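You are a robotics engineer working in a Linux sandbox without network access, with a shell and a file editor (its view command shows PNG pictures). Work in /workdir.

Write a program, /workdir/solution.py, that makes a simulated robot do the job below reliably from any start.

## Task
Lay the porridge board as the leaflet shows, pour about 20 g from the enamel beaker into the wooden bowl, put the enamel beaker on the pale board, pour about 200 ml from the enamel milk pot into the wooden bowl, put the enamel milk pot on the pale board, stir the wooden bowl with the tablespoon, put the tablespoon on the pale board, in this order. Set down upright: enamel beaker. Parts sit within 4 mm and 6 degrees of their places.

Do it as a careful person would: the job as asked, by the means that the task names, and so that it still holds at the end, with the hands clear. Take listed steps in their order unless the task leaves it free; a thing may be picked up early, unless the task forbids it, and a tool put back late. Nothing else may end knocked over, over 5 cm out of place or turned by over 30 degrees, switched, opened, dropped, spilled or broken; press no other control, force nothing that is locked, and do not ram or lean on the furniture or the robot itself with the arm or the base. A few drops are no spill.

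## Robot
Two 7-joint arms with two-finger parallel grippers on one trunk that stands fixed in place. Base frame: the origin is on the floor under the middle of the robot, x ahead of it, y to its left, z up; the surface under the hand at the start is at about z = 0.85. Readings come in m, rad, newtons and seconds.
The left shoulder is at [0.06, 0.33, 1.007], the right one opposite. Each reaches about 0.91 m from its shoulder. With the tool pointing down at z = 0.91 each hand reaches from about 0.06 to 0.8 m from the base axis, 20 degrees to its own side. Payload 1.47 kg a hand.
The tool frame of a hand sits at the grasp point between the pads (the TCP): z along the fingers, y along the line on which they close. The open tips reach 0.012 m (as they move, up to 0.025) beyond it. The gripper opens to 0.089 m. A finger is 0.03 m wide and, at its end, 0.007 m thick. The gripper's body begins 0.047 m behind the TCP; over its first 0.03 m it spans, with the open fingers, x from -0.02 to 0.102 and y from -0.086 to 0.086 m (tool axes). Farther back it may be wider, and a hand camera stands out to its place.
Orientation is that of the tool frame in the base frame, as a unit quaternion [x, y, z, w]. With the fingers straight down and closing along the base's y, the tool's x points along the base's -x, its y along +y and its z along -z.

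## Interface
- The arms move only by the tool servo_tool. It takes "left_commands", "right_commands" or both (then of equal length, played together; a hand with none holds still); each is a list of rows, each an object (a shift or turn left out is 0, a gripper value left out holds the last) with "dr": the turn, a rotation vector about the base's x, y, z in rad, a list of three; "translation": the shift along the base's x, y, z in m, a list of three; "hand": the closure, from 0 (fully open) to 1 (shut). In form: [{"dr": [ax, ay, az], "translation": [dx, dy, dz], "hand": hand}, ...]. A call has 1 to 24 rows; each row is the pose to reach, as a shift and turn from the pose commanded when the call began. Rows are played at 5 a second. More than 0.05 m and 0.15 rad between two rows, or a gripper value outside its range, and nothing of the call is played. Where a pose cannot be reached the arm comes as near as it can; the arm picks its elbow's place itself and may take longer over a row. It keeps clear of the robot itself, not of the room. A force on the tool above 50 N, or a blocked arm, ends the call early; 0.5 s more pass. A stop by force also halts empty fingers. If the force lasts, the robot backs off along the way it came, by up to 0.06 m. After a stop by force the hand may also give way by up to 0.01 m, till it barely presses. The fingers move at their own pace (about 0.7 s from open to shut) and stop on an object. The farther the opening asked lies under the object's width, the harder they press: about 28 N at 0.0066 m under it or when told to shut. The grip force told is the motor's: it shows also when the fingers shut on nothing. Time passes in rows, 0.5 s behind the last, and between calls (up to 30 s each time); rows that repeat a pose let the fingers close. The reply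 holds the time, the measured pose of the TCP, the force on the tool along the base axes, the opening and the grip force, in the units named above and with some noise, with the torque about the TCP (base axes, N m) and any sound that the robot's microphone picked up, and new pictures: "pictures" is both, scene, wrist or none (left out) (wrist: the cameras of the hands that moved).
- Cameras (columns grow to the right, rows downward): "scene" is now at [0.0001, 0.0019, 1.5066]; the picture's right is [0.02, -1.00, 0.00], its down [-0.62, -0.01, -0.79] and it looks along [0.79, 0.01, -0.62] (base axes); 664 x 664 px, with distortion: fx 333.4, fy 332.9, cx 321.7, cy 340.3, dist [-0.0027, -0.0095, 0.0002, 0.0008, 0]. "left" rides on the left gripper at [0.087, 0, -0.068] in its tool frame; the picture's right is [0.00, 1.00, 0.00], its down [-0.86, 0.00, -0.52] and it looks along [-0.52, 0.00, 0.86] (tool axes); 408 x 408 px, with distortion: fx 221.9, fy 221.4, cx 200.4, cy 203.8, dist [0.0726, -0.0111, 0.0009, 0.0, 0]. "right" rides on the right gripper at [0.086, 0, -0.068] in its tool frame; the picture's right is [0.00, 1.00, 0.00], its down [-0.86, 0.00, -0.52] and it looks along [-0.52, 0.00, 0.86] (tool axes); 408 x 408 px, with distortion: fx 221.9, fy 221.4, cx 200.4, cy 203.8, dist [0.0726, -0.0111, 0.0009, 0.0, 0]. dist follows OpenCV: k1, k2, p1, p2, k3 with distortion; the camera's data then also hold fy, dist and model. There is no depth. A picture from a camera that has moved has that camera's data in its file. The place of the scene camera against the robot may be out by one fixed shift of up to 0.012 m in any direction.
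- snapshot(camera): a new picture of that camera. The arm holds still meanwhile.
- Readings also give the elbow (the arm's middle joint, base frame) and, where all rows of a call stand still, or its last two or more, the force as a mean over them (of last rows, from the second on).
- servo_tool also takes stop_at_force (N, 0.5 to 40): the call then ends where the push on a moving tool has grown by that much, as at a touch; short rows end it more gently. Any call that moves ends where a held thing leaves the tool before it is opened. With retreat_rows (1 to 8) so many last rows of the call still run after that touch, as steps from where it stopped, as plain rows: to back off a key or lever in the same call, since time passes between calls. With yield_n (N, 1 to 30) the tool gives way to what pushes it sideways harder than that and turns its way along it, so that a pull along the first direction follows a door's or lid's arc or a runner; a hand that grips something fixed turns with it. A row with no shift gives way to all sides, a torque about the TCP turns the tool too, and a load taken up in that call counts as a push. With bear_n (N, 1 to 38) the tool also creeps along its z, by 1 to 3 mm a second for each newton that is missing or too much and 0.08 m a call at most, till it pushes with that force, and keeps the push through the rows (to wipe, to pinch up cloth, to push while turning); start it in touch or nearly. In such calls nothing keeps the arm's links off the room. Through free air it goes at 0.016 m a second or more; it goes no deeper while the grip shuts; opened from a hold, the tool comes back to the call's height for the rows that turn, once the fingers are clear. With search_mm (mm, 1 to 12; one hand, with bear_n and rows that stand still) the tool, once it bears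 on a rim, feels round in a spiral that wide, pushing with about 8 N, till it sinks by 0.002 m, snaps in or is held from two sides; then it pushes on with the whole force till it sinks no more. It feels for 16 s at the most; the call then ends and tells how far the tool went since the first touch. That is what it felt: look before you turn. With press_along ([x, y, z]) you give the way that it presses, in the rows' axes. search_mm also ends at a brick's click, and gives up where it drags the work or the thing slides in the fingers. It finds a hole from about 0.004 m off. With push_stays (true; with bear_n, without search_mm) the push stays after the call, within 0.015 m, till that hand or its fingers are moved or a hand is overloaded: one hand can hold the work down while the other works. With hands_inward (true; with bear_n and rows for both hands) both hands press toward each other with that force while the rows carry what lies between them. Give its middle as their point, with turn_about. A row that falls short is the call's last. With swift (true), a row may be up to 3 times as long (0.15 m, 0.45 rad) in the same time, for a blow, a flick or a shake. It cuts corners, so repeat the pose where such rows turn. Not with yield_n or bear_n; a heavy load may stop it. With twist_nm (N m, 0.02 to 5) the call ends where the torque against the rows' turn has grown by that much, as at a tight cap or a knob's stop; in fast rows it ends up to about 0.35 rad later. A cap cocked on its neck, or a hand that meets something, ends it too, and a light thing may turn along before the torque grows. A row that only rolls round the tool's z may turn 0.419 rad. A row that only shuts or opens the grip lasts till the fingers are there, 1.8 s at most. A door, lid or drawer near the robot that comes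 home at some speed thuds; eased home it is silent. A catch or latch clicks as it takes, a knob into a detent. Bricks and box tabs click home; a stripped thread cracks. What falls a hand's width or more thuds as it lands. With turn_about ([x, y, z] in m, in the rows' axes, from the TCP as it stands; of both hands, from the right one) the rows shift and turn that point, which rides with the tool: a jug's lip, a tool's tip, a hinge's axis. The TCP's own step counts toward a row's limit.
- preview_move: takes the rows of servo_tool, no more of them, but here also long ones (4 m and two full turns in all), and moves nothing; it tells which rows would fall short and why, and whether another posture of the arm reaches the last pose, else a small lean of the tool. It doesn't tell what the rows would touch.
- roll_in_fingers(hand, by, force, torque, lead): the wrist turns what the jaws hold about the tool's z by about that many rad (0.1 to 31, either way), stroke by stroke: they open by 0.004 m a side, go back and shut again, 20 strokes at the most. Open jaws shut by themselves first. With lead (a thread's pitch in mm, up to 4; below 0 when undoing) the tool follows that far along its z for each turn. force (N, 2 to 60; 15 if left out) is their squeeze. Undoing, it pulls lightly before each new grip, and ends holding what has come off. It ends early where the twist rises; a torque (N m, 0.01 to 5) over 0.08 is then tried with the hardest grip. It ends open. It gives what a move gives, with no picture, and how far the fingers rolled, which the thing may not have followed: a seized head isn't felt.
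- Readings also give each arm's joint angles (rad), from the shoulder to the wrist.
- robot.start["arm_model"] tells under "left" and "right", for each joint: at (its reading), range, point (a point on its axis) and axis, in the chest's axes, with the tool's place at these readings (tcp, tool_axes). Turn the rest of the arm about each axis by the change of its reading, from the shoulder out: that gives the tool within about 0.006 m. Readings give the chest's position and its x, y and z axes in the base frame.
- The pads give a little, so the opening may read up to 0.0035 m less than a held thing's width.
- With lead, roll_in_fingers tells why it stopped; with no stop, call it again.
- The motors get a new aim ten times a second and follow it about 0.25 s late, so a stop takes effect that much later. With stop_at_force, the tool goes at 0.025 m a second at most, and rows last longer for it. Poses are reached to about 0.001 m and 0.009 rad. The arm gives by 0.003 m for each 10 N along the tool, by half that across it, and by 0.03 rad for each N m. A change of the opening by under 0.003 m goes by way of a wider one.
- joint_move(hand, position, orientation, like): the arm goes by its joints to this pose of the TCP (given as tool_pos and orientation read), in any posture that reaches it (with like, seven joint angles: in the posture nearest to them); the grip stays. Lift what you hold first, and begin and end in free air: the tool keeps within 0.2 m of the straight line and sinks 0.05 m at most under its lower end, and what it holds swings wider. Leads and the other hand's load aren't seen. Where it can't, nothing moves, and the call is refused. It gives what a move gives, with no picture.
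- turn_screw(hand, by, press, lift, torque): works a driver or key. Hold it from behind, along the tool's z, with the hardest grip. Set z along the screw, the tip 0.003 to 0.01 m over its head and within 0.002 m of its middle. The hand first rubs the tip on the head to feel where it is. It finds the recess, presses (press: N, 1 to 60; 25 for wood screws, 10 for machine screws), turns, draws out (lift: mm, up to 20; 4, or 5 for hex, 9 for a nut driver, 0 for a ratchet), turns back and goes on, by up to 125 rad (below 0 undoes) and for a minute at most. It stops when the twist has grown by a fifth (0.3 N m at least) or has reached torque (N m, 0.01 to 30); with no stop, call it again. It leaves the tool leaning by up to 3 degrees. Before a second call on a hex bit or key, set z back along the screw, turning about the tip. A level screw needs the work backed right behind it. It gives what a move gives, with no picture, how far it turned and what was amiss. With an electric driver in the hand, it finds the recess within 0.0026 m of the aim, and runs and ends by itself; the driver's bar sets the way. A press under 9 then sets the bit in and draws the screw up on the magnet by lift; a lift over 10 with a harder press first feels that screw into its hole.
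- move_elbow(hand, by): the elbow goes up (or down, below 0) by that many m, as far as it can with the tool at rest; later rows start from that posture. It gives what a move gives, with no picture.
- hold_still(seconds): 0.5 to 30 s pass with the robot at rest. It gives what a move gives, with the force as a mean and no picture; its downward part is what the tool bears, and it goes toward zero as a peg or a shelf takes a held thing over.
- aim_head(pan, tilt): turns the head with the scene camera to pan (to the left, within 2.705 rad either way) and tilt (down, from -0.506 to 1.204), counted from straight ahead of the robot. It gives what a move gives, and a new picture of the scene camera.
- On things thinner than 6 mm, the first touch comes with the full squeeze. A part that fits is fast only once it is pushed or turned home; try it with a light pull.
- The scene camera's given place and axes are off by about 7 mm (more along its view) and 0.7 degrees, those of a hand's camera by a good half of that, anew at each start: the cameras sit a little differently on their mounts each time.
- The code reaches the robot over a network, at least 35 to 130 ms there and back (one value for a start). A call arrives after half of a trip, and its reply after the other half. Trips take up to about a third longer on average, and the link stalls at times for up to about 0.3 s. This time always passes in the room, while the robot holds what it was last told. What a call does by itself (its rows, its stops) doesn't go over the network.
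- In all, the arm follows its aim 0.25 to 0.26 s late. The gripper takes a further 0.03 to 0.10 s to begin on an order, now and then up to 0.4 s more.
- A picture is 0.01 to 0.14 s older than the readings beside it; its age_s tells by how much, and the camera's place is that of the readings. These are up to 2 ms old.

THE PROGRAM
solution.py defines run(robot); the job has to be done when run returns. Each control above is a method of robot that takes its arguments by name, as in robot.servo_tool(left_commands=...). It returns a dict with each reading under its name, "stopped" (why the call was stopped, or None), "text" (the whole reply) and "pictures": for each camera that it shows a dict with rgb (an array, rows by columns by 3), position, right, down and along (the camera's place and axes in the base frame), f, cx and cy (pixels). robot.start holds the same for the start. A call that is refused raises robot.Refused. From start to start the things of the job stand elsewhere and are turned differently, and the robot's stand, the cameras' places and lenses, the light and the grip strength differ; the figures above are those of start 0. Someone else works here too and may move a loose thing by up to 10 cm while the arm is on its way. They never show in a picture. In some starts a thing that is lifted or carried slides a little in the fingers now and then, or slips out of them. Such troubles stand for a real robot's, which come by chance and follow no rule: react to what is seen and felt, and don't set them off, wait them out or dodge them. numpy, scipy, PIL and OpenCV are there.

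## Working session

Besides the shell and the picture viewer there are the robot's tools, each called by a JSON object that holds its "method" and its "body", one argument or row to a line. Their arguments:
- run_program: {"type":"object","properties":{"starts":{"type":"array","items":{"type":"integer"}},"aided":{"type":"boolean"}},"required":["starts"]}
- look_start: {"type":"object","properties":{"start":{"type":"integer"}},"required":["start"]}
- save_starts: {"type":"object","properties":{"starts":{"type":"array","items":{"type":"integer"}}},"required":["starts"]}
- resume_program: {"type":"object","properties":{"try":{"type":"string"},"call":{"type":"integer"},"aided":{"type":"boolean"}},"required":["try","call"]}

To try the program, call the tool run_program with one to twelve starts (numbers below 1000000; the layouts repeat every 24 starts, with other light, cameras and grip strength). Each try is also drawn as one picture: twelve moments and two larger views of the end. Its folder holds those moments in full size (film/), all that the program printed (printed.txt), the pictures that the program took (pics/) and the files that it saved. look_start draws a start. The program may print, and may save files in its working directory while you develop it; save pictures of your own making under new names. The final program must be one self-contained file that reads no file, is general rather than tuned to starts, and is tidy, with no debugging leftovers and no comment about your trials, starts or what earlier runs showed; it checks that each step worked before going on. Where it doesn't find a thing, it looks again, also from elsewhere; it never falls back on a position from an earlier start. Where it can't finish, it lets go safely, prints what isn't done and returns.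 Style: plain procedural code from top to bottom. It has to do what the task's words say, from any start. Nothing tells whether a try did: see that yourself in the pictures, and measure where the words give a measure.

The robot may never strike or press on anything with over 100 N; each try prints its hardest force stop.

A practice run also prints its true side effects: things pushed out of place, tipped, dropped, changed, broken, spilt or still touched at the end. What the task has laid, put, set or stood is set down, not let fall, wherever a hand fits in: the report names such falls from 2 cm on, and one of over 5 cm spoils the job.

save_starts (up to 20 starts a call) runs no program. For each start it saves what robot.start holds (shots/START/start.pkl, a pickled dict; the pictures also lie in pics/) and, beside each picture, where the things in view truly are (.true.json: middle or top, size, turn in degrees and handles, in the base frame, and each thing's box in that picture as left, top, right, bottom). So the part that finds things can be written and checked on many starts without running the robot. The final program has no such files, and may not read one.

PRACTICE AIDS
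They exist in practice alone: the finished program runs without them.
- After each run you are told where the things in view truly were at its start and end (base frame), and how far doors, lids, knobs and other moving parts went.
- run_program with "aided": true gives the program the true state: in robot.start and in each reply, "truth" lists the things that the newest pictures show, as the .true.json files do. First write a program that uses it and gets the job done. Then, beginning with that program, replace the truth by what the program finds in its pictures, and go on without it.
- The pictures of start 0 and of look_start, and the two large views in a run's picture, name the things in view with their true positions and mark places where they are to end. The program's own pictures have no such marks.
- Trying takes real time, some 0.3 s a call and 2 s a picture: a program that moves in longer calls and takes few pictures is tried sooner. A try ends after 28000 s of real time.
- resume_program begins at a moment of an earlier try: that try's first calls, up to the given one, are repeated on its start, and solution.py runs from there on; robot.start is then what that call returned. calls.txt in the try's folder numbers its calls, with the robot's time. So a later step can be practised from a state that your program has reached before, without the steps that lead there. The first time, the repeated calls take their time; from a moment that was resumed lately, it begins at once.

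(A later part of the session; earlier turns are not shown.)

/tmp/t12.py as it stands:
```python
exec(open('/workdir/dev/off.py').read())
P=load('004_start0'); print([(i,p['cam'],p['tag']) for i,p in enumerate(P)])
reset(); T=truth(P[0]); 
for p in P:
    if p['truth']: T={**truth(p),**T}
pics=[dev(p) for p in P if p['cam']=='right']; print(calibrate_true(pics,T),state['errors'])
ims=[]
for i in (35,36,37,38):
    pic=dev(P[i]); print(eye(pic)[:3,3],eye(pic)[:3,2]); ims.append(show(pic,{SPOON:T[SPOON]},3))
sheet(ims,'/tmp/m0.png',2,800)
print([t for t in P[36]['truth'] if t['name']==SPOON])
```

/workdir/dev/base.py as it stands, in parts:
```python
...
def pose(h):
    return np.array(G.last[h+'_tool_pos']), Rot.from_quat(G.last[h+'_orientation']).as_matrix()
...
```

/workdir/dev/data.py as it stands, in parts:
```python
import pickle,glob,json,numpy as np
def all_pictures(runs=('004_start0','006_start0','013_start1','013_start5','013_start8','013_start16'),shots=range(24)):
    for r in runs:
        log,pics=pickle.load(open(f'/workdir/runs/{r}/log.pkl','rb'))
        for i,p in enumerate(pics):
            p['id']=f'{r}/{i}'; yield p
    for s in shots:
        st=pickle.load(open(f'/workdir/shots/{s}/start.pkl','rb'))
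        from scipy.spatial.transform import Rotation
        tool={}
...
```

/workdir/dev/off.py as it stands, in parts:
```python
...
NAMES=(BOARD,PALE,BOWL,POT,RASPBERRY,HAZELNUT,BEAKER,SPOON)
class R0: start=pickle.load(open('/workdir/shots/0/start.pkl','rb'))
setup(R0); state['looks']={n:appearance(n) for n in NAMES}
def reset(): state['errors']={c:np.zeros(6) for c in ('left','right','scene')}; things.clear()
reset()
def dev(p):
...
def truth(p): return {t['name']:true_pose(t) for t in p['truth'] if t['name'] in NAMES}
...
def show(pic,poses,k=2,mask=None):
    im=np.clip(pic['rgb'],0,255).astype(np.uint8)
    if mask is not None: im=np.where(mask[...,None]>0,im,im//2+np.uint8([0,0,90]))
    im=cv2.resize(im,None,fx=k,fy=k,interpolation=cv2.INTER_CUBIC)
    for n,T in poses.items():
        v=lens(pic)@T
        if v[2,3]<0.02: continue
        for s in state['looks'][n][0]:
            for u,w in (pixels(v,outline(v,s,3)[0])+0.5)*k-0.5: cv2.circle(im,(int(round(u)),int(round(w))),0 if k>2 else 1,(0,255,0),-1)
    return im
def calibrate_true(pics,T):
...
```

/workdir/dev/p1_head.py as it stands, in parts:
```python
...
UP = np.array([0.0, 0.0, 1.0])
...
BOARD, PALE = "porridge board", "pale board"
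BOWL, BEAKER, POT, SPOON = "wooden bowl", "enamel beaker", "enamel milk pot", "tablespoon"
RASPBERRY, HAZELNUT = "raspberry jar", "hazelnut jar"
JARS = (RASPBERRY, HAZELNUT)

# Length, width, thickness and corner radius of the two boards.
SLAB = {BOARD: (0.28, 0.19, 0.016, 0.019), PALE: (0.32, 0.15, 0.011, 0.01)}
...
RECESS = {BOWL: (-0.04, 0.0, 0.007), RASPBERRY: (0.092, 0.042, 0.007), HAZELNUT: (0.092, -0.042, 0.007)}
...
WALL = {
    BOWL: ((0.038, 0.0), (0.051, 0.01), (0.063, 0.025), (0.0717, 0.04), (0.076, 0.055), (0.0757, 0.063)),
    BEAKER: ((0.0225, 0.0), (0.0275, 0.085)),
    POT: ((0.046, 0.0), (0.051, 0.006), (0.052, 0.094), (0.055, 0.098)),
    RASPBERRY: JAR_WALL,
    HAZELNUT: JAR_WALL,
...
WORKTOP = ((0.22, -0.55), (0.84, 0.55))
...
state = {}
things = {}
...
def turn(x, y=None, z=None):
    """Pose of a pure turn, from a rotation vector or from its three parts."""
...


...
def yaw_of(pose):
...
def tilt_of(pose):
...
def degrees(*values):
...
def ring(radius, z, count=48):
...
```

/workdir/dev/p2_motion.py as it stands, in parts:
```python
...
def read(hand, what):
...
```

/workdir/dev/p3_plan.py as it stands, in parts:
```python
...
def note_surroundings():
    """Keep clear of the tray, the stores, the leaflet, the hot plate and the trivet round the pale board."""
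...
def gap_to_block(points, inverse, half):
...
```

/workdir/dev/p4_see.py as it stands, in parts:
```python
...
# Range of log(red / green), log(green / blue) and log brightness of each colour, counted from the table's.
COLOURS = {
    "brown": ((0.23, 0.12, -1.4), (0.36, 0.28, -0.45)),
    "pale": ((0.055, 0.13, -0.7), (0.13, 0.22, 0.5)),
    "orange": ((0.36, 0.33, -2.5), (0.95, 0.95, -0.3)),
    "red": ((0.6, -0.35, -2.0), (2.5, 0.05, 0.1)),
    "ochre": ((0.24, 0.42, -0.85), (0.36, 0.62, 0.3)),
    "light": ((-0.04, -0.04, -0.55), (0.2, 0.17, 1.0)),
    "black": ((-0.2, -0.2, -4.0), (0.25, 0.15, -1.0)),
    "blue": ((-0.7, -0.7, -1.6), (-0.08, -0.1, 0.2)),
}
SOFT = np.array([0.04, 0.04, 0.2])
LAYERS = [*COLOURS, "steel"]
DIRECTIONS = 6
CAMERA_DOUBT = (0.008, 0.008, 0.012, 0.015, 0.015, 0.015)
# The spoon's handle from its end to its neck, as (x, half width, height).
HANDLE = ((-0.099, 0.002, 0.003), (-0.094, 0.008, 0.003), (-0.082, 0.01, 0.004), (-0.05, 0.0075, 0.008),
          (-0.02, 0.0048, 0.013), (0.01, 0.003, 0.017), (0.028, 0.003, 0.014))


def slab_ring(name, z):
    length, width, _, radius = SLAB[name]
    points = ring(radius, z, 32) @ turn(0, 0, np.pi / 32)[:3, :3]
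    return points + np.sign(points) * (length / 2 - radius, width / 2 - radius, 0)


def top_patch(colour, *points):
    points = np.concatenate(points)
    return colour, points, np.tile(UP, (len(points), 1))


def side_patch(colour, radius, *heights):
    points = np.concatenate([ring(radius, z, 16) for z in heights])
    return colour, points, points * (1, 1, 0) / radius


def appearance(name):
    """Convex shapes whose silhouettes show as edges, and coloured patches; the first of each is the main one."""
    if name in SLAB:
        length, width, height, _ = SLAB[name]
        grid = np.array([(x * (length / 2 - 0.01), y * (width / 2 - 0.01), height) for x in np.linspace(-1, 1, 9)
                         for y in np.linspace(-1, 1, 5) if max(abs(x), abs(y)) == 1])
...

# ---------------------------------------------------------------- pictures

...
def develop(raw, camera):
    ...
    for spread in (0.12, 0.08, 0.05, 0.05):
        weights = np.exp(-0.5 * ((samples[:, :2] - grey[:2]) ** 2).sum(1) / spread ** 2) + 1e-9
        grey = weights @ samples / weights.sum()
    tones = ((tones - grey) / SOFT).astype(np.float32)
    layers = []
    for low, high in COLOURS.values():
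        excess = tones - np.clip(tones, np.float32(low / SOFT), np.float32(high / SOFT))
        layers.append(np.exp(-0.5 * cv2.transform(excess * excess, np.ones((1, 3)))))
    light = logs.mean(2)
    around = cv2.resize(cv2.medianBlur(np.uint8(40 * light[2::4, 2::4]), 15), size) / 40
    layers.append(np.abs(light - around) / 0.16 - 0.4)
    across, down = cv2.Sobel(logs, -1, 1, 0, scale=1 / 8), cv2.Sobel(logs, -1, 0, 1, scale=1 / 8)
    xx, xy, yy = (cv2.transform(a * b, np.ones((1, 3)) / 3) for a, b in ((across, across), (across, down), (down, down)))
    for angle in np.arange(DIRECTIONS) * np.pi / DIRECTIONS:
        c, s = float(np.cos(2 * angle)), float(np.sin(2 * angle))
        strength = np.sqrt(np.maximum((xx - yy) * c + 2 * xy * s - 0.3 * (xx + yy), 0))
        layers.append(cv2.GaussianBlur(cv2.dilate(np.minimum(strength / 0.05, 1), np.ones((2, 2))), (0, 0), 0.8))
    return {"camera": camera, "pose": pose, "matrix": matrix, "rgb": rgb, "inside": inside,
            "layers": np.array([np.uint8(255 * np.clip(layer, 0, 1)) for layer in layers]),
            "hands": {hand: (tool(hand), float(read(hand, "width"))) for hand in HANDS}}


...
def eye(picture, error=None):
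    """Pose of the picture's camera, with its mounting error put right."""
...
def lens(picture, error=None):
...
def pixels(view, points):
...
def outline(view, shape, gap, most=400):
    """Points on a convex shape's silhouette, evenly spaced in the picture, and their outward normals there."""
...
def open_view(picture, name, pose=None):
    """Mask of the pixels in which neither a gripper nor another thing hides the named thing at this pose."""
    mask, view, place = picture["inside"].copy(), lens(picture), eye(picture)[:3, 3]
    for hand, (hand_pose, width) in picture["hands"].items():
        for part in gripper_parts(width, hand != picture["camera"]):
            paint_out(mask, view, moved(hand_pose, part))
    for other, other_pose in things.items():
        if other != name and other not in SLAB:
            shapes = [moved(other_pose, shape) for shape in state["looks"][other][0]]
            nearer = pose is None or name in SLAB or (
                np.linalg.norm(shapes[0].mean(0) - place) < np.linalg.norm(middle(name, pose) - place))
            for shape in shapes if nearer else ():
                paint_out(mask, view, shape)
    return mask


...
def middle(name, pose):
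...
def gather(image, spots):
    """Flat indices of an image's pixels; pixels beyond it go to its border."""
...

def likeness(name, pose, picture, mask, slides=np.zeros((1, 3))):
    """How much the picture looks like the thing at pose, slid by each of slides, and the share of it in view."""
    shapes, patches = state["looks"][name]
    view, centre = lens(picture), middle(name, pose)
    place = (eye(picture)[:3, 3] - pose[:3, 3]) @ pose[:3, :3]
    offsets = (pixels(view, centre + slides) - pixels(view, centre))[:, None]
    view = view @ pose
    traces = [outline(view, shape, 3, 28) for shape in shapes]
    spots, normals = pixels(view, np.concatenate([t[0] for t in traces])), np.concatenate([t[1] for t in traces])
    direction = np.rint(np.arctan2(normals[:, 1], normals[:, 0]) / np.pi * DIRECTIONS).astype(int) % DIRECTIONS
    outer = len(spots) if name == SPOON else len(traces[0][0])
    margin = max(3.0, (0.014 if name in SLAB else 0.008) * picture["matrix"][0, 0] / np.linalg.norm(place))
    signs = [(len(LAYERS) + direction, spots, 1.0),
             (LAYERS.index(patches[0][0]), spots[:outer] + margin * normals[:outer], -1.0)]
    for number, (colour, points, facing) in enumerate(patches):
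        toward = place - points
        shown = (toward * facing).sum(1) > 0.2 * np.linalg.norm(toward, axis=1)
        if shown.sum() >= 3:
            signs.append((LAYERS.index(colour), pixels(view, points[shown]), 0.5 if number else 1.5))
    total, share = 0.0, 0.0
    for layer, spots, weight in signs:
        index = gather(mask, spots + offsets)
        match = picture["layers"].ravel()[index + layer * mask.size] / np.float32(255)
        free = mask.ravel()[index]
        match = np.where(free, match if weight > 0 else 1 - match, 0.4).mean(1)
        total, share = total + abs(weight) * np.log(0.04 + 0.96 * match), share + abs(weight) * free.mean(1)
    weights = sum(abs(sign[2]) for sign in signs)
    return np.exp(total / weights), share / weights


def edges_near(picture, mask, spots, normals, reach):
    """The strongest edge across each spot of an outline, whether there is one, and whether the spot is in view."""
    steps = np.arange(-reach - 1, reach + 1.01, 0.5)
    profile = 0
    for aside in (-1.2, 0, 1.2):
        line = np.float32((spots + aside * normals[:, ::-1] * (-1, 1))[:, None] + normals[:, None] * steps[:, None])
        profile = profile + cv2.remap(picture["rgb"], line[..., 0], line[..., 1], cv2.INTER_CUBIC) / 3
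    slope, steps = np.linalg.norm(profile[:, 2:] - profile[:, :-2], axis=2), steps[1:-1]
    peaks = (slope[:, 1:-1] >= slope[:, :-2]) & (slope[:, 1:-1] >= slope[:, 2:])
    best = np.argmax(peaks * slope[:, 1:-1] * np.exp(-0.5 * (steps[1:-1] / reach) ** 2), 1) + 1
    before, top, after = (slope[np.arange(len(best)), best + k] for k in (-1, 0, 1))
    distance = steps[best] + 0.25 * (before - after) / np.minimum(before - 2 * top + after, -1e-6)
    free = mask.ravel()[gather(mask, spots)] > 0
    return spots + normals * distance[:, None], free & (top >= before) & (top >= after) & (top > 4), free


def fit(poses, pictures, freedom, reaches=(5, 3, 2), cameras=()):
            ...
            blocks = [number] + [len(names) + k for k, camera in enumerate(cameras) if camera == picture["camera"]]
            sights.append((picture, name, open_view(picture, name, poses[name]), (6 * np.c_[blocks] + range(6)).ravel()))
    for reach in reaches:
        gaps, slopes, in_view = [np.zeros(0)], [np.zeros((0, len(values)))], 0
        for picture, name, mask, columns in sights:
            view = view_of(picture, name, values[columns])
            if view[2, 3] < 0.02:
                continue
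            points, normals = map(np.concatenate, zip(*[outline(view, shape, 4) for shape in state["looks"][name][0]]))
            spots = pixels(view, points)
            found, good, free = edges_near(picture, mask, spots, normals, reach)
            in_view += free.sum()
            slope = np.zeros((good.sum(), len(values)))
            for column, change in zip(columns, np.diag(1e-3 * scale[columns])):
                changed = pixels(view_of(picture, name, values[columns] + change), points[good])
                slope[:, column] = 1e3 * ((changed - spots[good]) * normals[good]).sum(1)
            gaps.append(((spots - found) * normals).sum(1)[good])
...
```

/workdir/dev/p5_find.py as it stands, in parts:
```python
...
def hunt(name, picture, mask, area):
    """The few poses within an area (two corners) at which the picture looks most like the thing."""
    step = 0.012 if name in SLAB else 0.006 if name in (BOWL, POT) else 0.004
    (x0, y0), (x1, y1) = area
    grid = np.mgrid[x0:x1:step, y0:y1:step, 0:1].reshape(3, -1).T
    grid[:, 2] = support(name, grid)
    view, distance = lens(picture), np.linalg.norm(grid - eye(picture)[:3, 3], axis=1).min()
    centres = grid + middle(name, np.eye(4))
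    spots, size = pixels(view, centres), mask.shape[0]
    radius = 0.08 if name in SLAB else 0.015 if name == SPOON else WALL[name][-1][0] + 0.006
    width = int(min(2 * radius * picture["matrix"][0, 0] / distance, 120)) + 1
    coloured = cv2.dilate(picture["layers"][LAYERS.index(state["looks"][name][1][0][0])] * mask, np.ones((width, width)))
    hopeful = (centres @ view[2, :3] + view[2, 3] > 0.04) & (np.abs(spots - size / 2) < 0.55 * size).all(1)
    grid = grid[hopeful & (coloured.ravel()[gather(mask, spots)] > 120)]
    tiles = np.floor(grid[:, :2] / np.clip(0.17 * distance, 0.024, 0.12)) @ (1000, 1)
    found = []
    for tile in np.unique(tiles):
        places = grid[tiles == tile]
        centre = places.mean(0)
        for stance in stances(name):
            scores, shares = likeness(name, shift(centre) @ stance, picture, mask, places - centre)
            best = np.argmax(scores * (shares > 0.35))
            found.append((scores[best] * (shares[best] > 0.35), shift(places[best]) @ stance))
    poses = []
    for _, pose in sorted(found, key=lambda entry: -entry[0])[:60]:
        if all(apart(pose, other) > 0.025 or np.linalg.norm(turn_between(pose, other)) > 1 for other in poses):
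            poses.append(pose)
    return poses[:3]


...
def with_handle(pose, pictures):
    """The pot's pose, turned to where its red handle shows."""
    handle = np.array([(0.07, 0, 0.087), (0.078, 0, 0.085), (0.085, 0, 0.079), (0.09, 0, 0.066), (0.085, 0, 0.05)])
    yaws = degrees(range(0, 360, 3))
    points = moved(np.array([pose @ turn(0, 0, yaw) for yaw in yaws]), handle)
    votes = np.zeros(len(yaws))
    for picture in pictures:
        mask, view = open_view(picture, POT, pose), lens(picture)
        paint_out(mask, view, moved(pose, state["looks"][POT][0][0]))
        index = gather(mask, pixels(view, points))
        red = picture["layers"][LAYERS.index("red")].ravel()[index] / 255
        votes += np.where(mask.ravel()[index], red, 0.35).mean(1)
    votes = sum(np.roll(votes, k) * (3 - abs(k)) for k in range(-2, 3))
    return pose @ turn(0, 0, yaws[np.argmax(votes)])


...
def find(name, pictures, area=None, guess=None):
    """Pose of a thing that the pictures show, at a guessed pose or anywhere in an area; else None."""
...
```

View /tmp/m0.png

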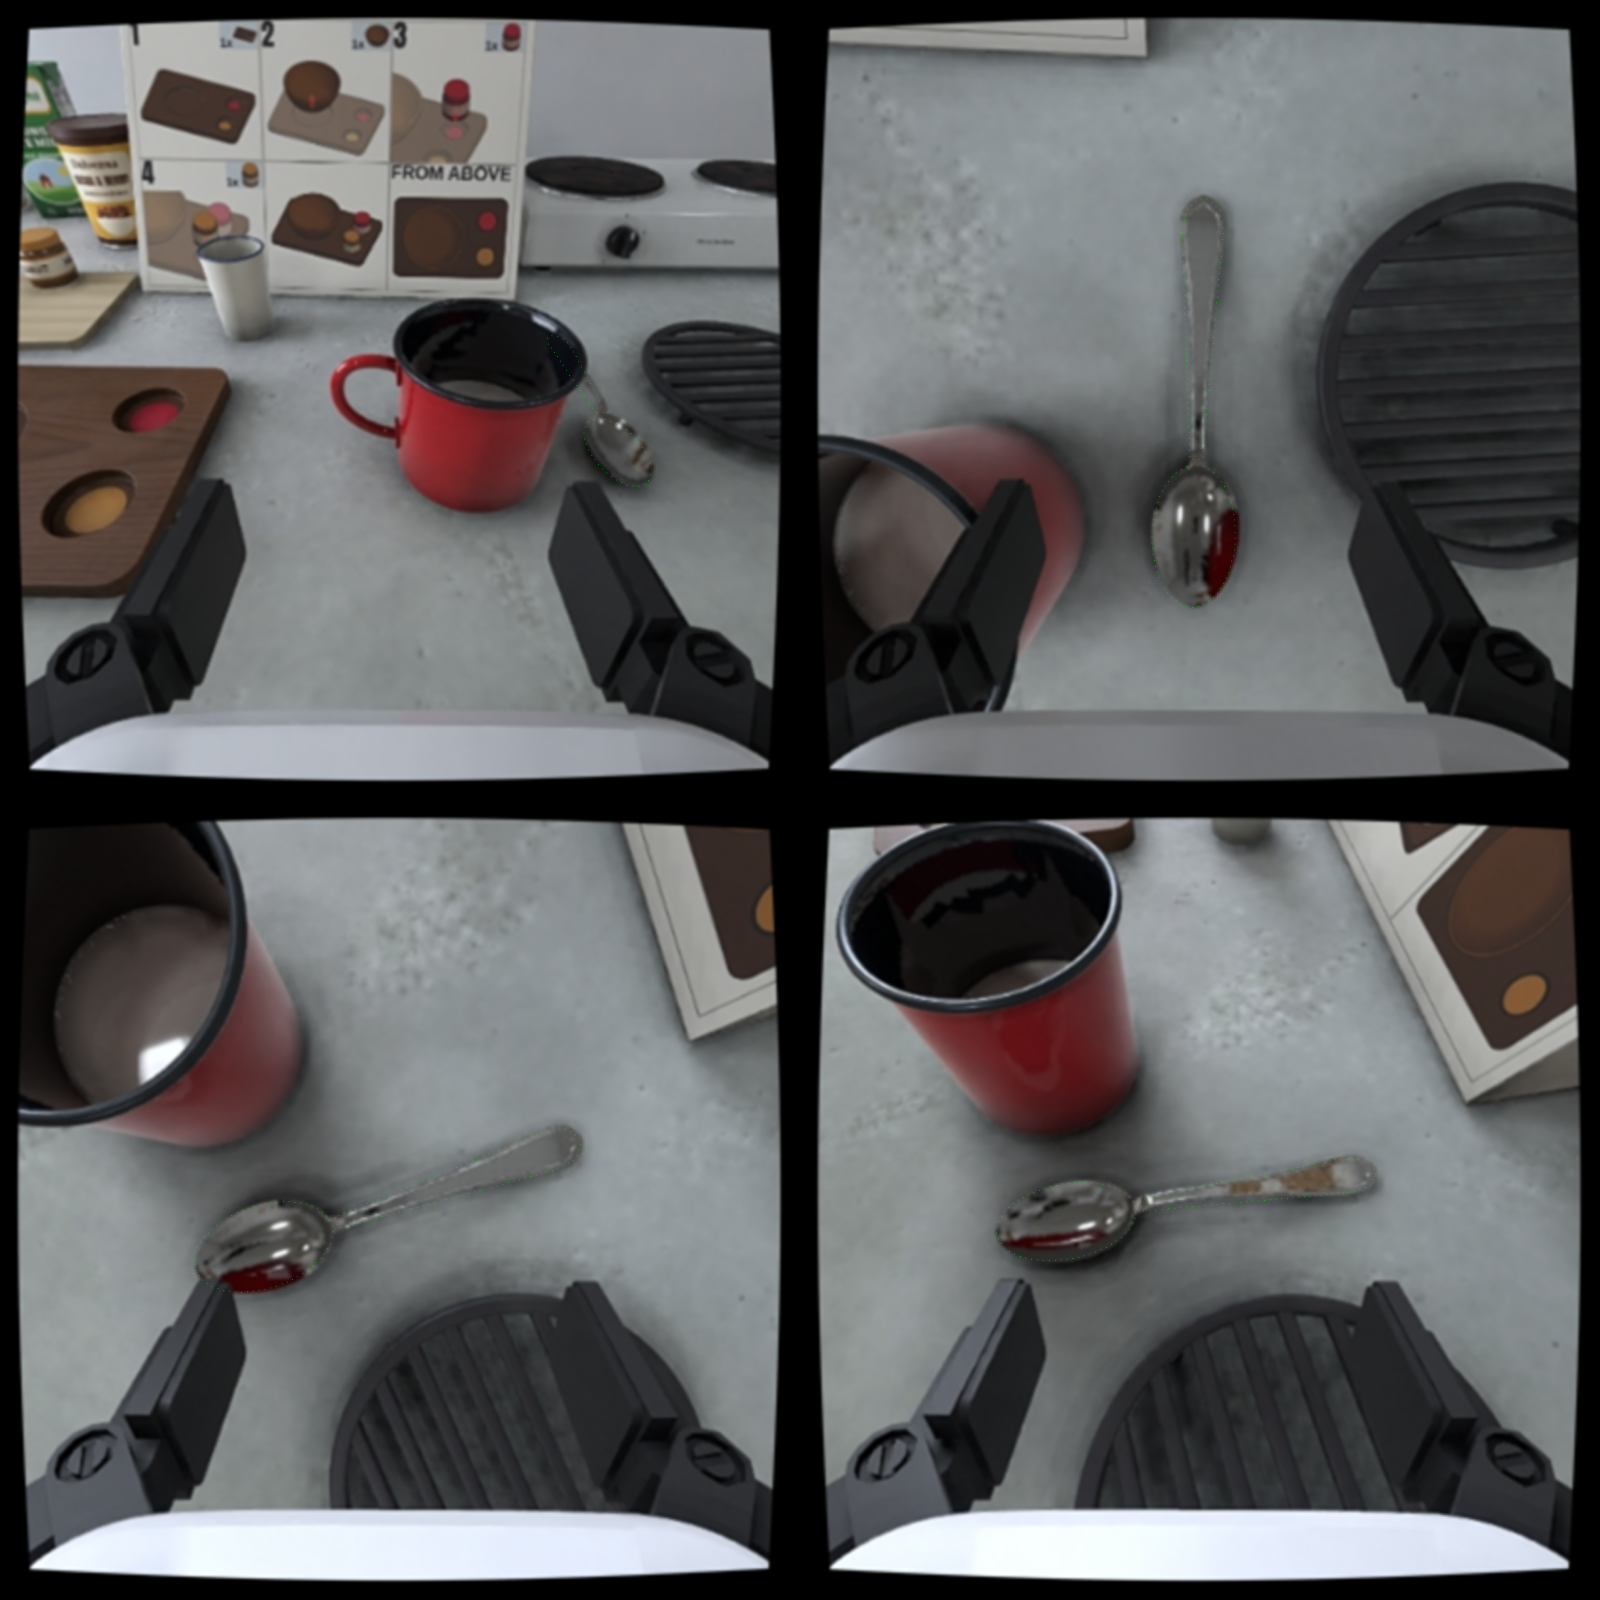

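```bash
cd /workdir && cat >> /tmp/t12.py <<'E'
out=[]
for i in (35,37,38):
    pic=dev(P[i]); im=show(pic,{},6); v=lens(pic)@T[SPOON]
    for s in state['looks'][SPOON][0]:
        for u,w in (pixels(v,s)+0.5)*6-0.5: cv2.circle(im,(int(u),int(w)),2,(0,255,0),-1)
    u,w=(pixels(v,np.zeros(3))*6).astype(int); out.append(im[max(w-280,0):w+280,max(u-700,0):u+700])
W=max(o.shape[1] for o in out); cv2.imwrite('/tmp/m0.png',np.vstack([np.pad(o,((0,0),(0,W-o.shape[1]),(0,0))) for o in out])[...,::-1])
E
python3 /tmp/t12.py >/dev/null
```

```text
(no output)
```

View /tmp/m0.png

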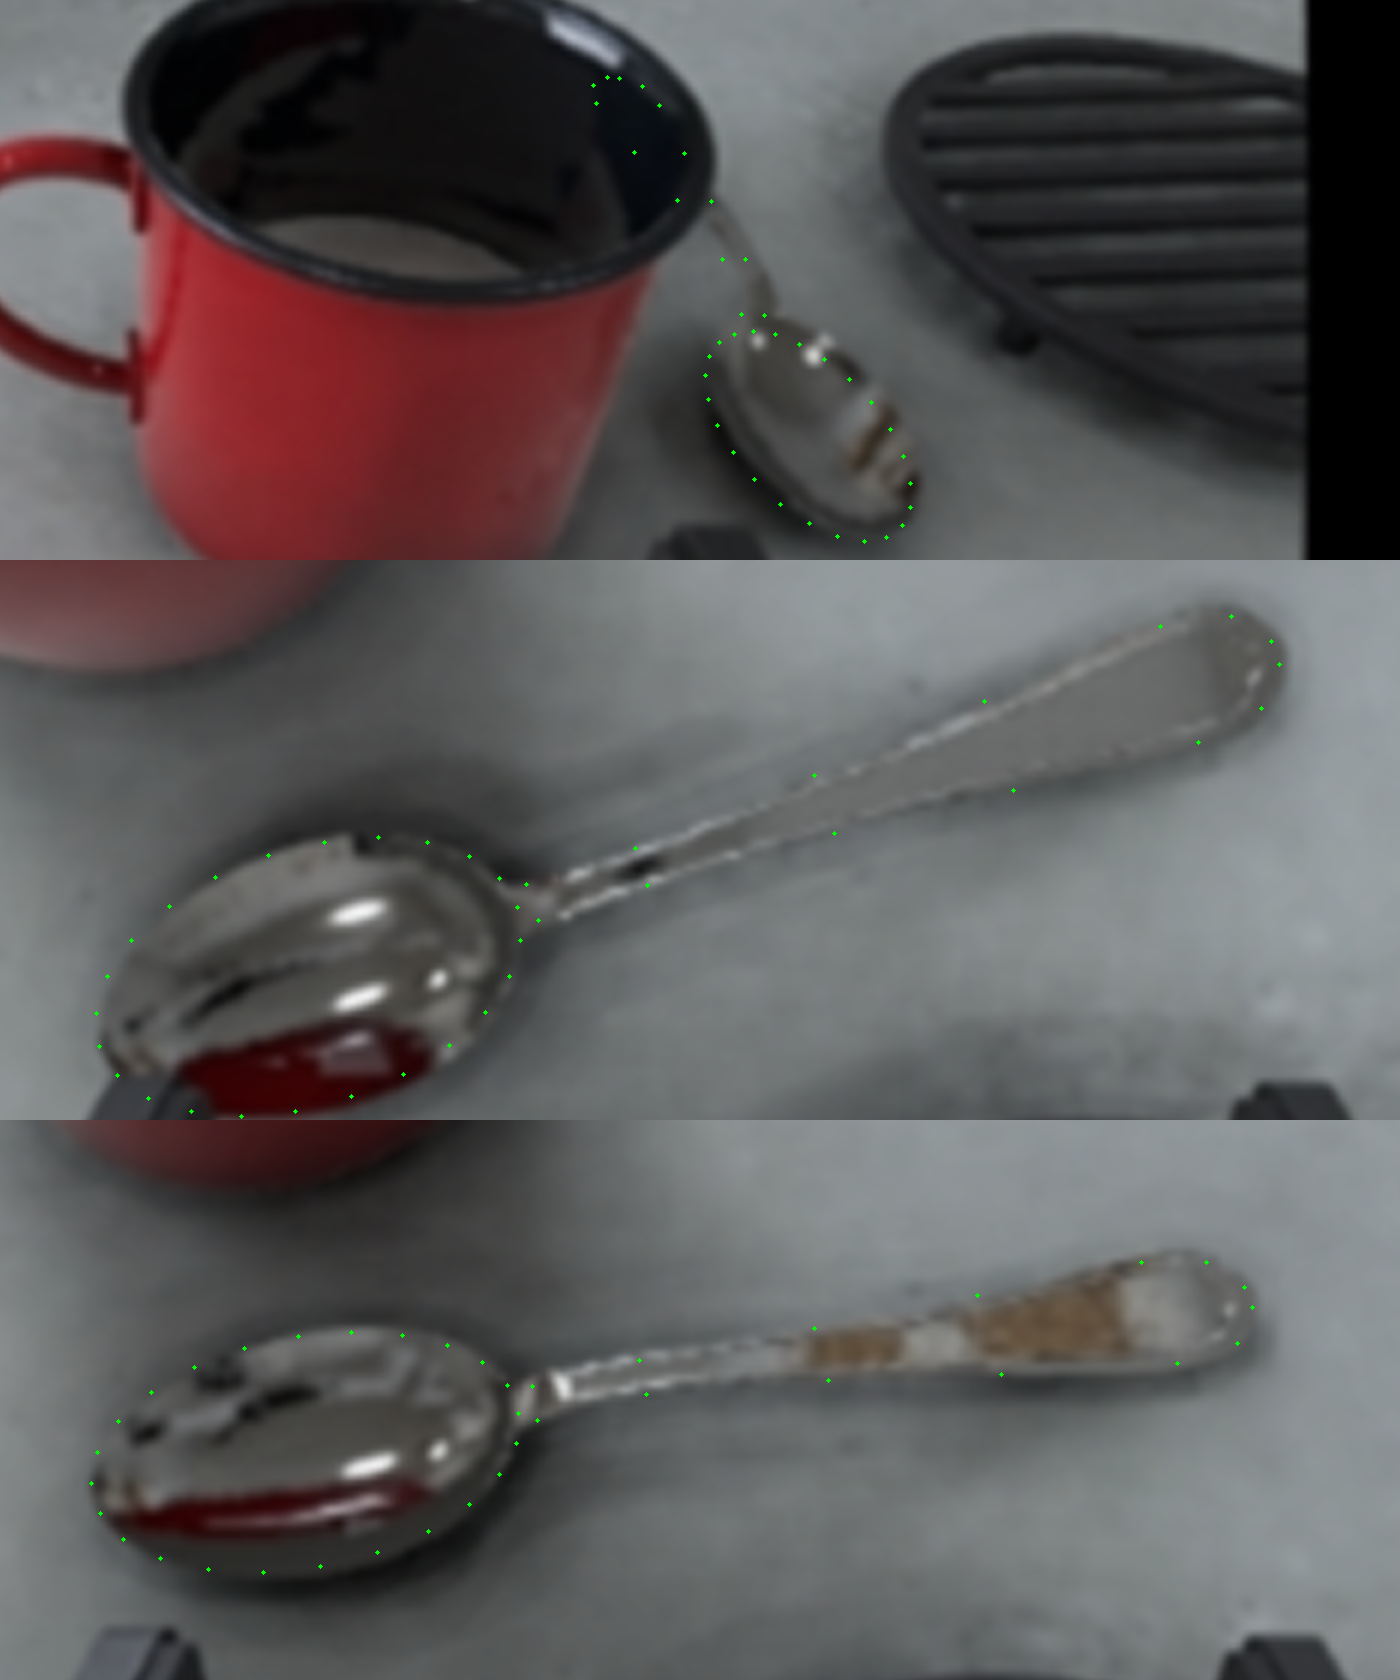

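```bash
cd /workdir && python3 - <<'E'
import re
s=open('dev/p4_see.py').read()
a=s.index('COLOURS = {'); b=s.index('# ---------------------------------------------------------------- pictures')
s=s[:a]+'''COLOURS = {
    "brown": ((0.23, 0.12, -1.4), (0.36, 0.28, -0.45)),
    "pale": ((0.055, 0.13, -0.7), (0.13, 0.22, 0.5)),
    "orange": ((0.33, 0.3, -2.5), (0.95, 0.95, -0.2)),
    "red": ((0.6, -0.35, -2.0), (2.5, 0.05, 0.1)),
    "ochre": ((0.24, 0.42, -0.85), (0.36, 0.62, 0.3)),
    "filling": ((0.2, 0.06, -1.6), (0.8, 0.42, -0.55)),
    "cream": ((0.04, 0.06, -0.5), (0.16, 0.15, 1.0)),
    "white": ((-0.02, -0.02, -0.45), (0.05, 0.07, 1.0)),
    "black": ((-0.2, -0.2, -4.0), (0.25, 0.15, -1.0)),
}
SOFT = np.array([0.04, 0.04, 0.2])
LAYERS = [*COLOURS, "shade", "deepest shade", "busy"]
DIRECTIONS = 6
CAMERA_DOUBT = (0.008, 0.008, 0.012, 0.015, 0.015, 0.015)
# The spoon's handle from its end to its neck, as (x, half width, height).
HANDLE = ((-0.099, 0.002, 0.004), (-0.094, 0.008, 0.004), (-0.082, 0.01, 0.004), (-0.05, 0.0068, 0.009),
          (-0.02, 0.004, 0.015), (0.01, 0.003, 0.0185), (0.028, 0.003, 0.015))


def slab_ring(name, z):
    length, width, _, radius = SLAB[name]
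    points = ring(radius, z, 32) @ turn(0, 0, np.pi / 32)[:3, :3]
    return points + np.sign(points) * (length / 2 - radius, width / 2 - radius, 0)


def shapes_of(name):
    """Convex shapes whose silhouettes show as edges; the main one first."""
    if name == BOARD:
        discs = [ring(0.017, 0.0005, 24) + RECESS[jar] for jar in JARS]
        return [np.r_[slab_ring(name, 0), slab_ring(name, SLAB[name][2])], *discs]
    if name == PALE:
        return [slab_ring(name, SLAB[name][2])]
    if name == SPOON:
        handle = [(x, side * y, z) for x, y, z in HANDLE for side in (-1, 1)]
        return [ring(1, 1, 24) * (0.034, 0.02, 0.014) + (0.065, 0, 0), np.array(handle)]
    body = np.concatenate([ring(*level) for level in WALL[name]])
    return [body] if name == BOWL else [body, ring(*WALL[name][-1])]


def patch(colour, weight, tops=(), sides=()):
    """Points of one colour and their normals: level points, and rings (radius, height) on a wall."""
    walls = [ring(radius, z, 16) for radius, z in sides]
    normals = [np.tile(UP * np.sign(top[0, 2] - 1e-4), (len(top), 1)) for top in tops] + [ring(1, 0, 16)] * len(walls)
    return colour, weight, np.concatenate([*tops, *walls]), np.concatenate(normals)


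def patches_of(name):
    """The thing's coloured patches; the one that sets it off from its surroundings first."""
    if name in SLAB:
        length, width, height, _ = SLAB[name]
        border = np.array([(x * (length / 2 - 0.01), y * (width / 2 - 0.01), height) for x in np.linspace(-1, 1, 9)
                           for y in np.linspace(-1, 1, 5) if max(abs(x), abs(y)) == 1])
        if name == PALE:
            return [patch("pale", 1.5, [border, border * (0.5, 0.4, 1)])]
        discs = [patch(colour, 0.5, [ring(0.009, 0, 6) + RECESS[jar]]) for jar, colour in zip(JARS, ("red", "ochre"))]
        return [patch("brown", 1.5, [border]), *discs]
    if name == BOWL:
        return [patch("orange", 2, [ring(0.067, 0.06, 20), ring(0.04, 0.06, 8)], [(0.07, 0.04)])]
    if name == POT:
        return [patch("black", 1.5, [ring(0.05, 0.094, 20)]), patch("red", 0.5, sides=[(0.051, 0.03), (0.051, 0.07)])]
    if name == BEAKER:
        return [patch("white", 0.5, sides=[(0.024, 0.03), (0.026, 0.065)])]
    if name in JARS:
        return [patch("red" if name == RASPBERRY else "ochre", 1.5, [ring(0.017, 0.052, 10), ring(0.008, 0.052, 3)],
                      [(0.0225, 0.047)]),
                patch("cream", 1, sides=[(0.024, 0.0175), (0.024, 0.028)]),
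                patch("filling", 0.7, [ring(0.014, 0, 6)], [(0.024, 0.0075)])]
    return []


def streaks_of(name):
    """Lines that are darker than what lies on both sides: their points, and the steps across to the sides."""
    if name == BEAKER:
        return [(ring(0.0265, 0.0845, 20), ring(0.005, 0, 20))]
    if name == SPOON:
        x, half, z = np.transpose(HANDLE)
        along = np.linspace(-0.09, 0.02, 12)
        spine, across = np.c_[along, 0 * along, np.interp(along, x, z)], np.outer(np.interp(along, x, half) + 0.01, (0, 1, 0))
        return [(spine, across), (ring(1, 1, 10) * (0.024, 0.012, 0.012) + (0.065, 0, 0), np.tile((0, 0.04, 0), (10, 1)))]
    return []


SHAPES = {name: shapes_of(name) for name in NAMES}
PATCHES = {name: patches_of(name) for name in NAMES}
STREAKS = {name: streaks_of(name) for name in NAMES}


'''+s[b:]
a=s.index('    light = logs.mean(2)'); b=s.index('    for angle in np.arange(DIRECTIONS)')
s=s[:a]+'''    across, down = cv2.Sobel(logs, -1, 1, 0, scale=1 / 8), cv2.Sobel(logs, -1, 0, 1, scale=1 / 8)
    xx, xy, yy = (cv2.transform(a * b, np.ones((1, 3)) / 3) for a, b in ((across, across), (across, down), (down, down)))
    shade = (logs[..., 0] - 2) / 3.6
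    layers += [shade, cv2.erode(shade, np.ones((2, 2))), np.sqrt(xx + yy) / 0.05 - 0.3]
'''+s[b:]
a=s.index('def likeness('); b=s.index('def edges_near(')
s=s[:a]+'''def likeness(name, pose, picture, mask, slides=np.zeros((1, 3))):
    """How much the picture looks like the thing at pose, slid by each of slides, and the share of it in view."""
    view, centre = lens(picture), middle(name, pose)
    place = (eye(picture)[:3, 3] - pose[:3, 3]) @ pose[:3, :3]
    offsets = (pixels(view, centre + slides) - pixels(view, centre))[:, None]
    view = view @ pose

    def sample(layer, spots):
        index = gather(mask, spots + offsets)
        layer = LAYERS.index(layer) if isinstance(layer, str) else layer
        return picture["layers"].ravel()[index + layer * mask.size] / np.float32(255), mask.ravel()[index]

    signs = []
    traces = [outline(view, shape, 3, 28) for shape in SHAPES[name]]
    margin = max(3.0, (0.008 if name in WALL else 0.014) * picture["matrix"][0, 0] / np.linalg.norm(place))
    for number, (points, normals) in enumerate(traces):
        direction = np.rint(np.arctan2(normals[:, 1], normals[:, 0]) / np.pi * DIRECTIONS).astype(int) % DIRECTIONS
        signs.append((*sample(len(LAYERS) + direction, pixels(view, points)), 1.0 if number == 0 or name == SPOON else 0.4))
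        if name == SPOON or (number == 0 and name != BEAKER):
            match, free = sample("busy" if name == SPOON else PATCHES[name][0][0], pixels(view, points) + margin * normals)
            signs.append((1 - match, free, 1.0))
    for colour, weight, points, facing in PATCHES[name]:
        shown = ((place - points) * facing).sum(1) > 0.2 * np.linalg.norm(place - points, axis=1)
        if shown.sum() >= 3:
            signs.append((*sample(colour, pixels(view, points[shown])), weight))
    for points, across in STREAKS[name]:
        spots = pixels(view, points)
        steps = pixels(view, points + across) - spots
        steps *= np.maximum(1, 2.5 / (np.linalg.norm(steps, axis=1, keepdims=True) + 1e-6))
        sides = np.minimum(sample("shade", spots + steps)[0], sample("shade", spots - steps)[0])
        shade, free = sample("deepest shade", spots)
        signs.append((np.clip((sides - shade) * 36 - 0.2, 0, 1), free, 0.7 if name == SPOON else 1.5))
    weights = sum(weight for _, _, weight in signs)
    total = sum(weight * np.log(0.04 + 0.96 * np.where(free, match, 0.4).mean(1)) for match, free, weight in signs)
    return np.exp(total / weights), sum(weight * free.mean(1) for _, free, weight in signs) / weights


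'''+s[b:]
s=s.replace('state["looks"][other][0]','SHAPES[other]').replace('state["looks"][name][0]','SHAPES[name]')
open('dev/p4_see.py','w').write(s)
s=open('dev/p5_find.py').read()
s=s.replace('state["looks"][POT][0][0]','SHAPES[POT][0]')
a=s.index('    radius = 0.08 if name in SLAB'); b=s.index('    tiles =')
s=s[:a]+'''    hopeful = (centres @ view[2, :3] + view[2, 3] > 0.04) & (np.abs(spots - size / 2) < 0.55 * size).all(1)
    radius = WALL[name][-1][0] + 0.006 if name in WALL else 0.08 if name in SLAB else 0.015
    width = int(min(2 * radius * picture["matrix"][0, 0] / distance, 120)) + 1
    telling = picture["layers"][LAYERS.index("busy" if STREAKS[name] else PATCHES[name][0][0])]
    hopeful &= cv2.dilate(telling * mask, np.ones((width, width))).ravel()[gather(mask, spots)] > 120
    for box in state["surroundings"]:
        hopeful &= gap_to_block(centres, *box) > -0.02
    grid = grid[hopeful]
'''+s[b:]
open('dev/p5_find.py','w').write(s)
s=open('dev/p1_head.py').read()
s=s.replace('JARS = (RASPBERRY, HAZELNUT)\n','JARS = (RASPBERRY, HAZELNUT)\nNAMES = (BOARD, PALE, BOWL, POT, RASPBERRY, HAZELNUT, BEAKER, SPOON)\n')
open('dev/p1_head.py','w').write(s)
s=open('dev/off.py').read()
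s=s.replace("; state['looks']={n:appearance(n) for n in NAMES}","").replace("state['looks'][n][0]","SHAPES[n]").replace("things.clear()\nreset()","things.clear(); state['surroundings']=[]\nreset()")
open('dev/off.py','w').write(s)
E
cat > /tmp/t9.py <<'E'
exec(open('/workdir/dev/off.py').read())
LOG=[]
def debug(*a): LOG.append(a)
LIKE_ENOUGH=0.0
from collections import defaultdict
tm=defaultdict(float)
for p in all_pictures(runs=('013_start1','013_start5','013_start8','013_start16')):
    if p['cam']!='scene': continue
    reset(); pic=dev(p); T=truth(p); line=''
    calibrate_true([pic],T)
    for n in NAMES:
        if n in SLAB and n in T and len(sys.argv)>1:
            things[n]=T[n]
            if n==PALE: note_surroundings()
            continue
        LOG.clear(); t=time.time(); pose=find(n,[pic],WORKTOP); tm[n]+=time.time()-t
        if pose is None: line+=f' | {n[:4]} none'; continue
        sc=max(l[2] for l in LOG); other=[l[2] for l in LOG if np.linalg.norm(l[3]-middle(n,pose))>0.03]
        if n in T:
            d=np.linalg.norm(middle(n,pose)[:2]-middle(n,T[n])[:2])*1000; dy=(np.degrees(yaw_of(pose)-yaw_of(T[n]))+180)%360-180
            line+=f" | {n[:4] if n[0]!='e' else n[7:11]} {sc:.2f}/{max(other+[0]):.2f} {d:3.0f}"+(f" {dy:4.0f}" if n in (BOARD,SPOON,POT) else f" {np.degrees(tilt_of(pose)):2.0f}" if n in JARS else '')+('!!' if d>30 else '')
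        else: line+=f' | {n[:4]} {sc:.2f} ?'
        if sc>0.45: things[n]=pose
        if n==PALE: note_surroundings()
    print(p['id'][-12:],line,flush=True)
print(dict(tm))
E
python3 /tmp/t9.py 1
```

```text
013_start1/0  | wood 0.86/0.58   3 | milk 0.84/0.53   2 -150 | rasp 0.93/0.58   1  0 | haze 0.86/0.56   5 15 | beak 0.61/0.41   3 | tabl 0.79/0.75   4   -1
013_start5/0  | wood 0.80/0.51  17 | milk 0.80/0.53   2   -2 | rasp 0.72/0.58   3 86 | haze 0.84/0.00   2  8 | beak 0.50/0.49 312!! | tabl 0.74/0.67 500  -72!!
013_start8/0  | wood 0.85/0.00   2 | milk 0.87/0.53   1   -1 | rasp 0.95/0.58  16  0 | haze 0.58/0.00   2 90 | beak 0.69/0.44   1 | tabl 0.77/0.76 347   80!!
13_start16/0  | pale 0.90 ? | wood 0.83/0.71   3 | milk 0.74/0.54   3    1 | rasp 0.90/0.59   2  0 | haze 0.90/0.65   2  0 | beak 0.51/0.49 183!! | tabl 0.79/0.74 343 -179!!
shot0/scene  | wood 0.83/0.67   4 | milk 0.85/0.53   1    0 | rasp 0.92/0.00   2  0 | haze 0.87/0.62   2  0 | beak 0.55/0.51   3 | tabl 0.81/0.74 297   89!!
shot1/scene  | wood 0.86/0.56   3 | milk 0.82/0.53   1 -150 | rasp 0.93/0.63   1  0 | haze 0.82/0.61   8 19 | beak 0.64/0.45   2 | tabl 0.79/0.78   5   -2
shot2/scene  | wood 0.91/0.49   2 | milk 0.85/0.51   1   -0 | rasp 0.79/0.73   4 27 | haze 0.90/0.00   1  0 | beak 0.57/0.51 411!! | tabl 0.80/0.70   3   -1
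shot3/scene  | wood 0.88/0.55   2 | milk 0.86/0.50   2   -1 | rasp 0.84/0.54   4 27 | haze 0.84/0.73   0  7 | beak 0.52/0.47   1 | tabl 0.74/0.72   0   -1
shot4/scene  | wood 0.86/0.54   1 | milk 0.85/0.52   1  178 | rasp 0.95/0.00   0  0 | haze 0.90/0.57   1  9 | beak 0.65/0.55   1 | tabl 0.78/0.75 537  102!!
shot5/scene  | wood 0.83/0.49  16 | milk 0.78/0.54   1    1 | rasp 0.70/0.54   2 87 | haze 0.87/0.00   2  7 | beak 0.53/0.52 201!! | tabl 0.76/0.67 501  -73!!
shot6/scene  | wood 0.85/0.67   2 | milk 0.64/0.50   2   -2 | rasp 0.80/0.71   8 29 | haze 0.76/0.57   3  0 | beak 0.59/0.52   1 | tabl 0.73/0.64 391  104!!
shot7/scene  | wood 0.90/0.60   3 | milk 0.86/0.50   2 -180 | rasp 0.86/0.57   1  8 | haze 0.89/0.75   0  0 | beak 0.58/0.55   2 | tabl 0.81/0.64   7    2
shot8/scene  | wood 0.85/0.72   2 | milk 0.77/0.52   1 -100 | rasp 0.91/0.57  16  0 | haze 0.59/0.54   2 79 | beak 0.51/0.43 283!! | tabl 0.72/0.71 359 -112!!
shot9/scene  | wood 0.88/0.61   3 | milk 0.73/0.52   1   -1 | rasp 0.79/0.62  18  7 | haze 0.77/0.65   2  9 | beak 0.75/0.39   2 | tabl 0.84/0.73 551   88!!
shot10/scene  | wood 0.84/0.51   3 | milk 0.70/0.53   2   -1 | rasp 0.56/0.49 443 91!! | haze 0.89/0.63   0  0 | beak 0.50/0.49 198!! | tabl 0.72/0.70 361 -102!!
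shot11/scene  | wood 0.89/0.64   3 | milk 0.86/0.53   1 -173 | rasp 0.72/0.64   2 13 | haze 0.76/0.57   1  0 | beak 0.52/0.49   2 | tabl 0.73/0.73 406   95!!
shot12/scene  | wood 0.87/0.51   3 | milk 0.86/0.50   4   -0 | rasp 0.95/0.58   1  0 | haze 0.97/0.94  41 53!! | beak 0.68/0.50   1 | tabl 0.81/0.69   6   -0
shot13/scene  | wood 0.85/0.74   4 | milk 0.86/0.55   1   -0 | rasp 0.93/0.59   1  0 | haze 0.85/0.60   5 17 | beak 0.52/0.45   1 | tabl 0.78/0.73 523  -80!!
shot14/scene  | wood 0.85/0.00   5 | milk 0.84/0.53   1   -2 | rasp 0.93/0.71   1  0 | haze 0.91/0.70   0  0 | beak 0.50/0.49 430!! | tabl 0.81/0.79 308 -102!!
shot15/scene  | wood 0.83/0.49   1 | milk 0.90/0.53   1   10 | rasp 0.93/0.64   1  0 | haze 0.92/0.60   1  0 | beak 0.55/0.48   2 | tabl 0.77/0.76 334  -92!!
shot16/scene  | pale 0.77 ? | wood 0.73/0.55   3 | milk 0.76/0.51   3    1 | rasp 0.91/0.62   2  0 | haze 0.88/0.61   2  0 | beak 0.48/0.44 114!! | tabl 0.80/0.76 332 -178!!
shot17/scene  | wood 0.75/0.56  20 | milk 0.84/0.52   1 -175 | rasp 0.60/0.51   5 29 | haze 0.65/0.54   1  0 | beak 0.52/0.47   2 | tabl 0.70/0.68 296 -102!!
shot18/scene  | wood 0.85/0.63   1 | milk 0.83/0.50   1    3 | rasp 0.86/0.69   1 12 | haze 0.92/0.61   1  9 | beak 0.69/0.50   3 | tabl 0.78/0.70   0    1
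shot19/scene  | wood 0.87/0.70   2 | milk 0.86/0.53   1    1 | rasp 0.85/0.00   2 17 | haze 0.91/0.00   1  0 | beak 0.57/0.56   2 | tabl 0.84/0.76   4   -1
shot20/scene  | wood 0.79/0.00  15 | milk 0.83/0.53   2    1 | rasp 0.68/0.66   2 20 | haze 0.54/0.50   1  0 | beak 0.52/0.44 388!! | tabl 0.69/0.61 391   92!!
shot21/scene  | wood 0.84/0.47   4 | milk 0.82/0.53   2    0 | rasp 0.52/0.47 487 91!! | haze 0.69/0.65   2  0 | beak 0.53/0.40 206!! | tabl 0.84/0.73   4    0
shot22/scene  | wood 0.79/0.54  13 | milk 0.84/0.53   1   19 | rasp 0.69/0.52   2  7 | haze 0.62/0.00   9 55 | beak 0.51/0.37   2 | tabl 0.76/0.66   1    0
shot23/scene  | wood 0.86/0.62   2 | milk 0.77/0.52   1   -0 | rasp 0.88/0.65   1  0 | haze 0.86/0.00   1  0 | beak 0.51/0.45 242!! | tabl 0.70/0.53 366  -77!!
{'wooden bowl': 5.462124824523926, 'enamel milk pot': 8.308058977127075, 'raspberry jar': 16.364961624145508, 'hazelnut jar': 23.3845272064209, 'enamel beaker': 10.67197299003601, 'tablespoon': 246.9238257408142, 'pale board': 1.8898675441741943}
```

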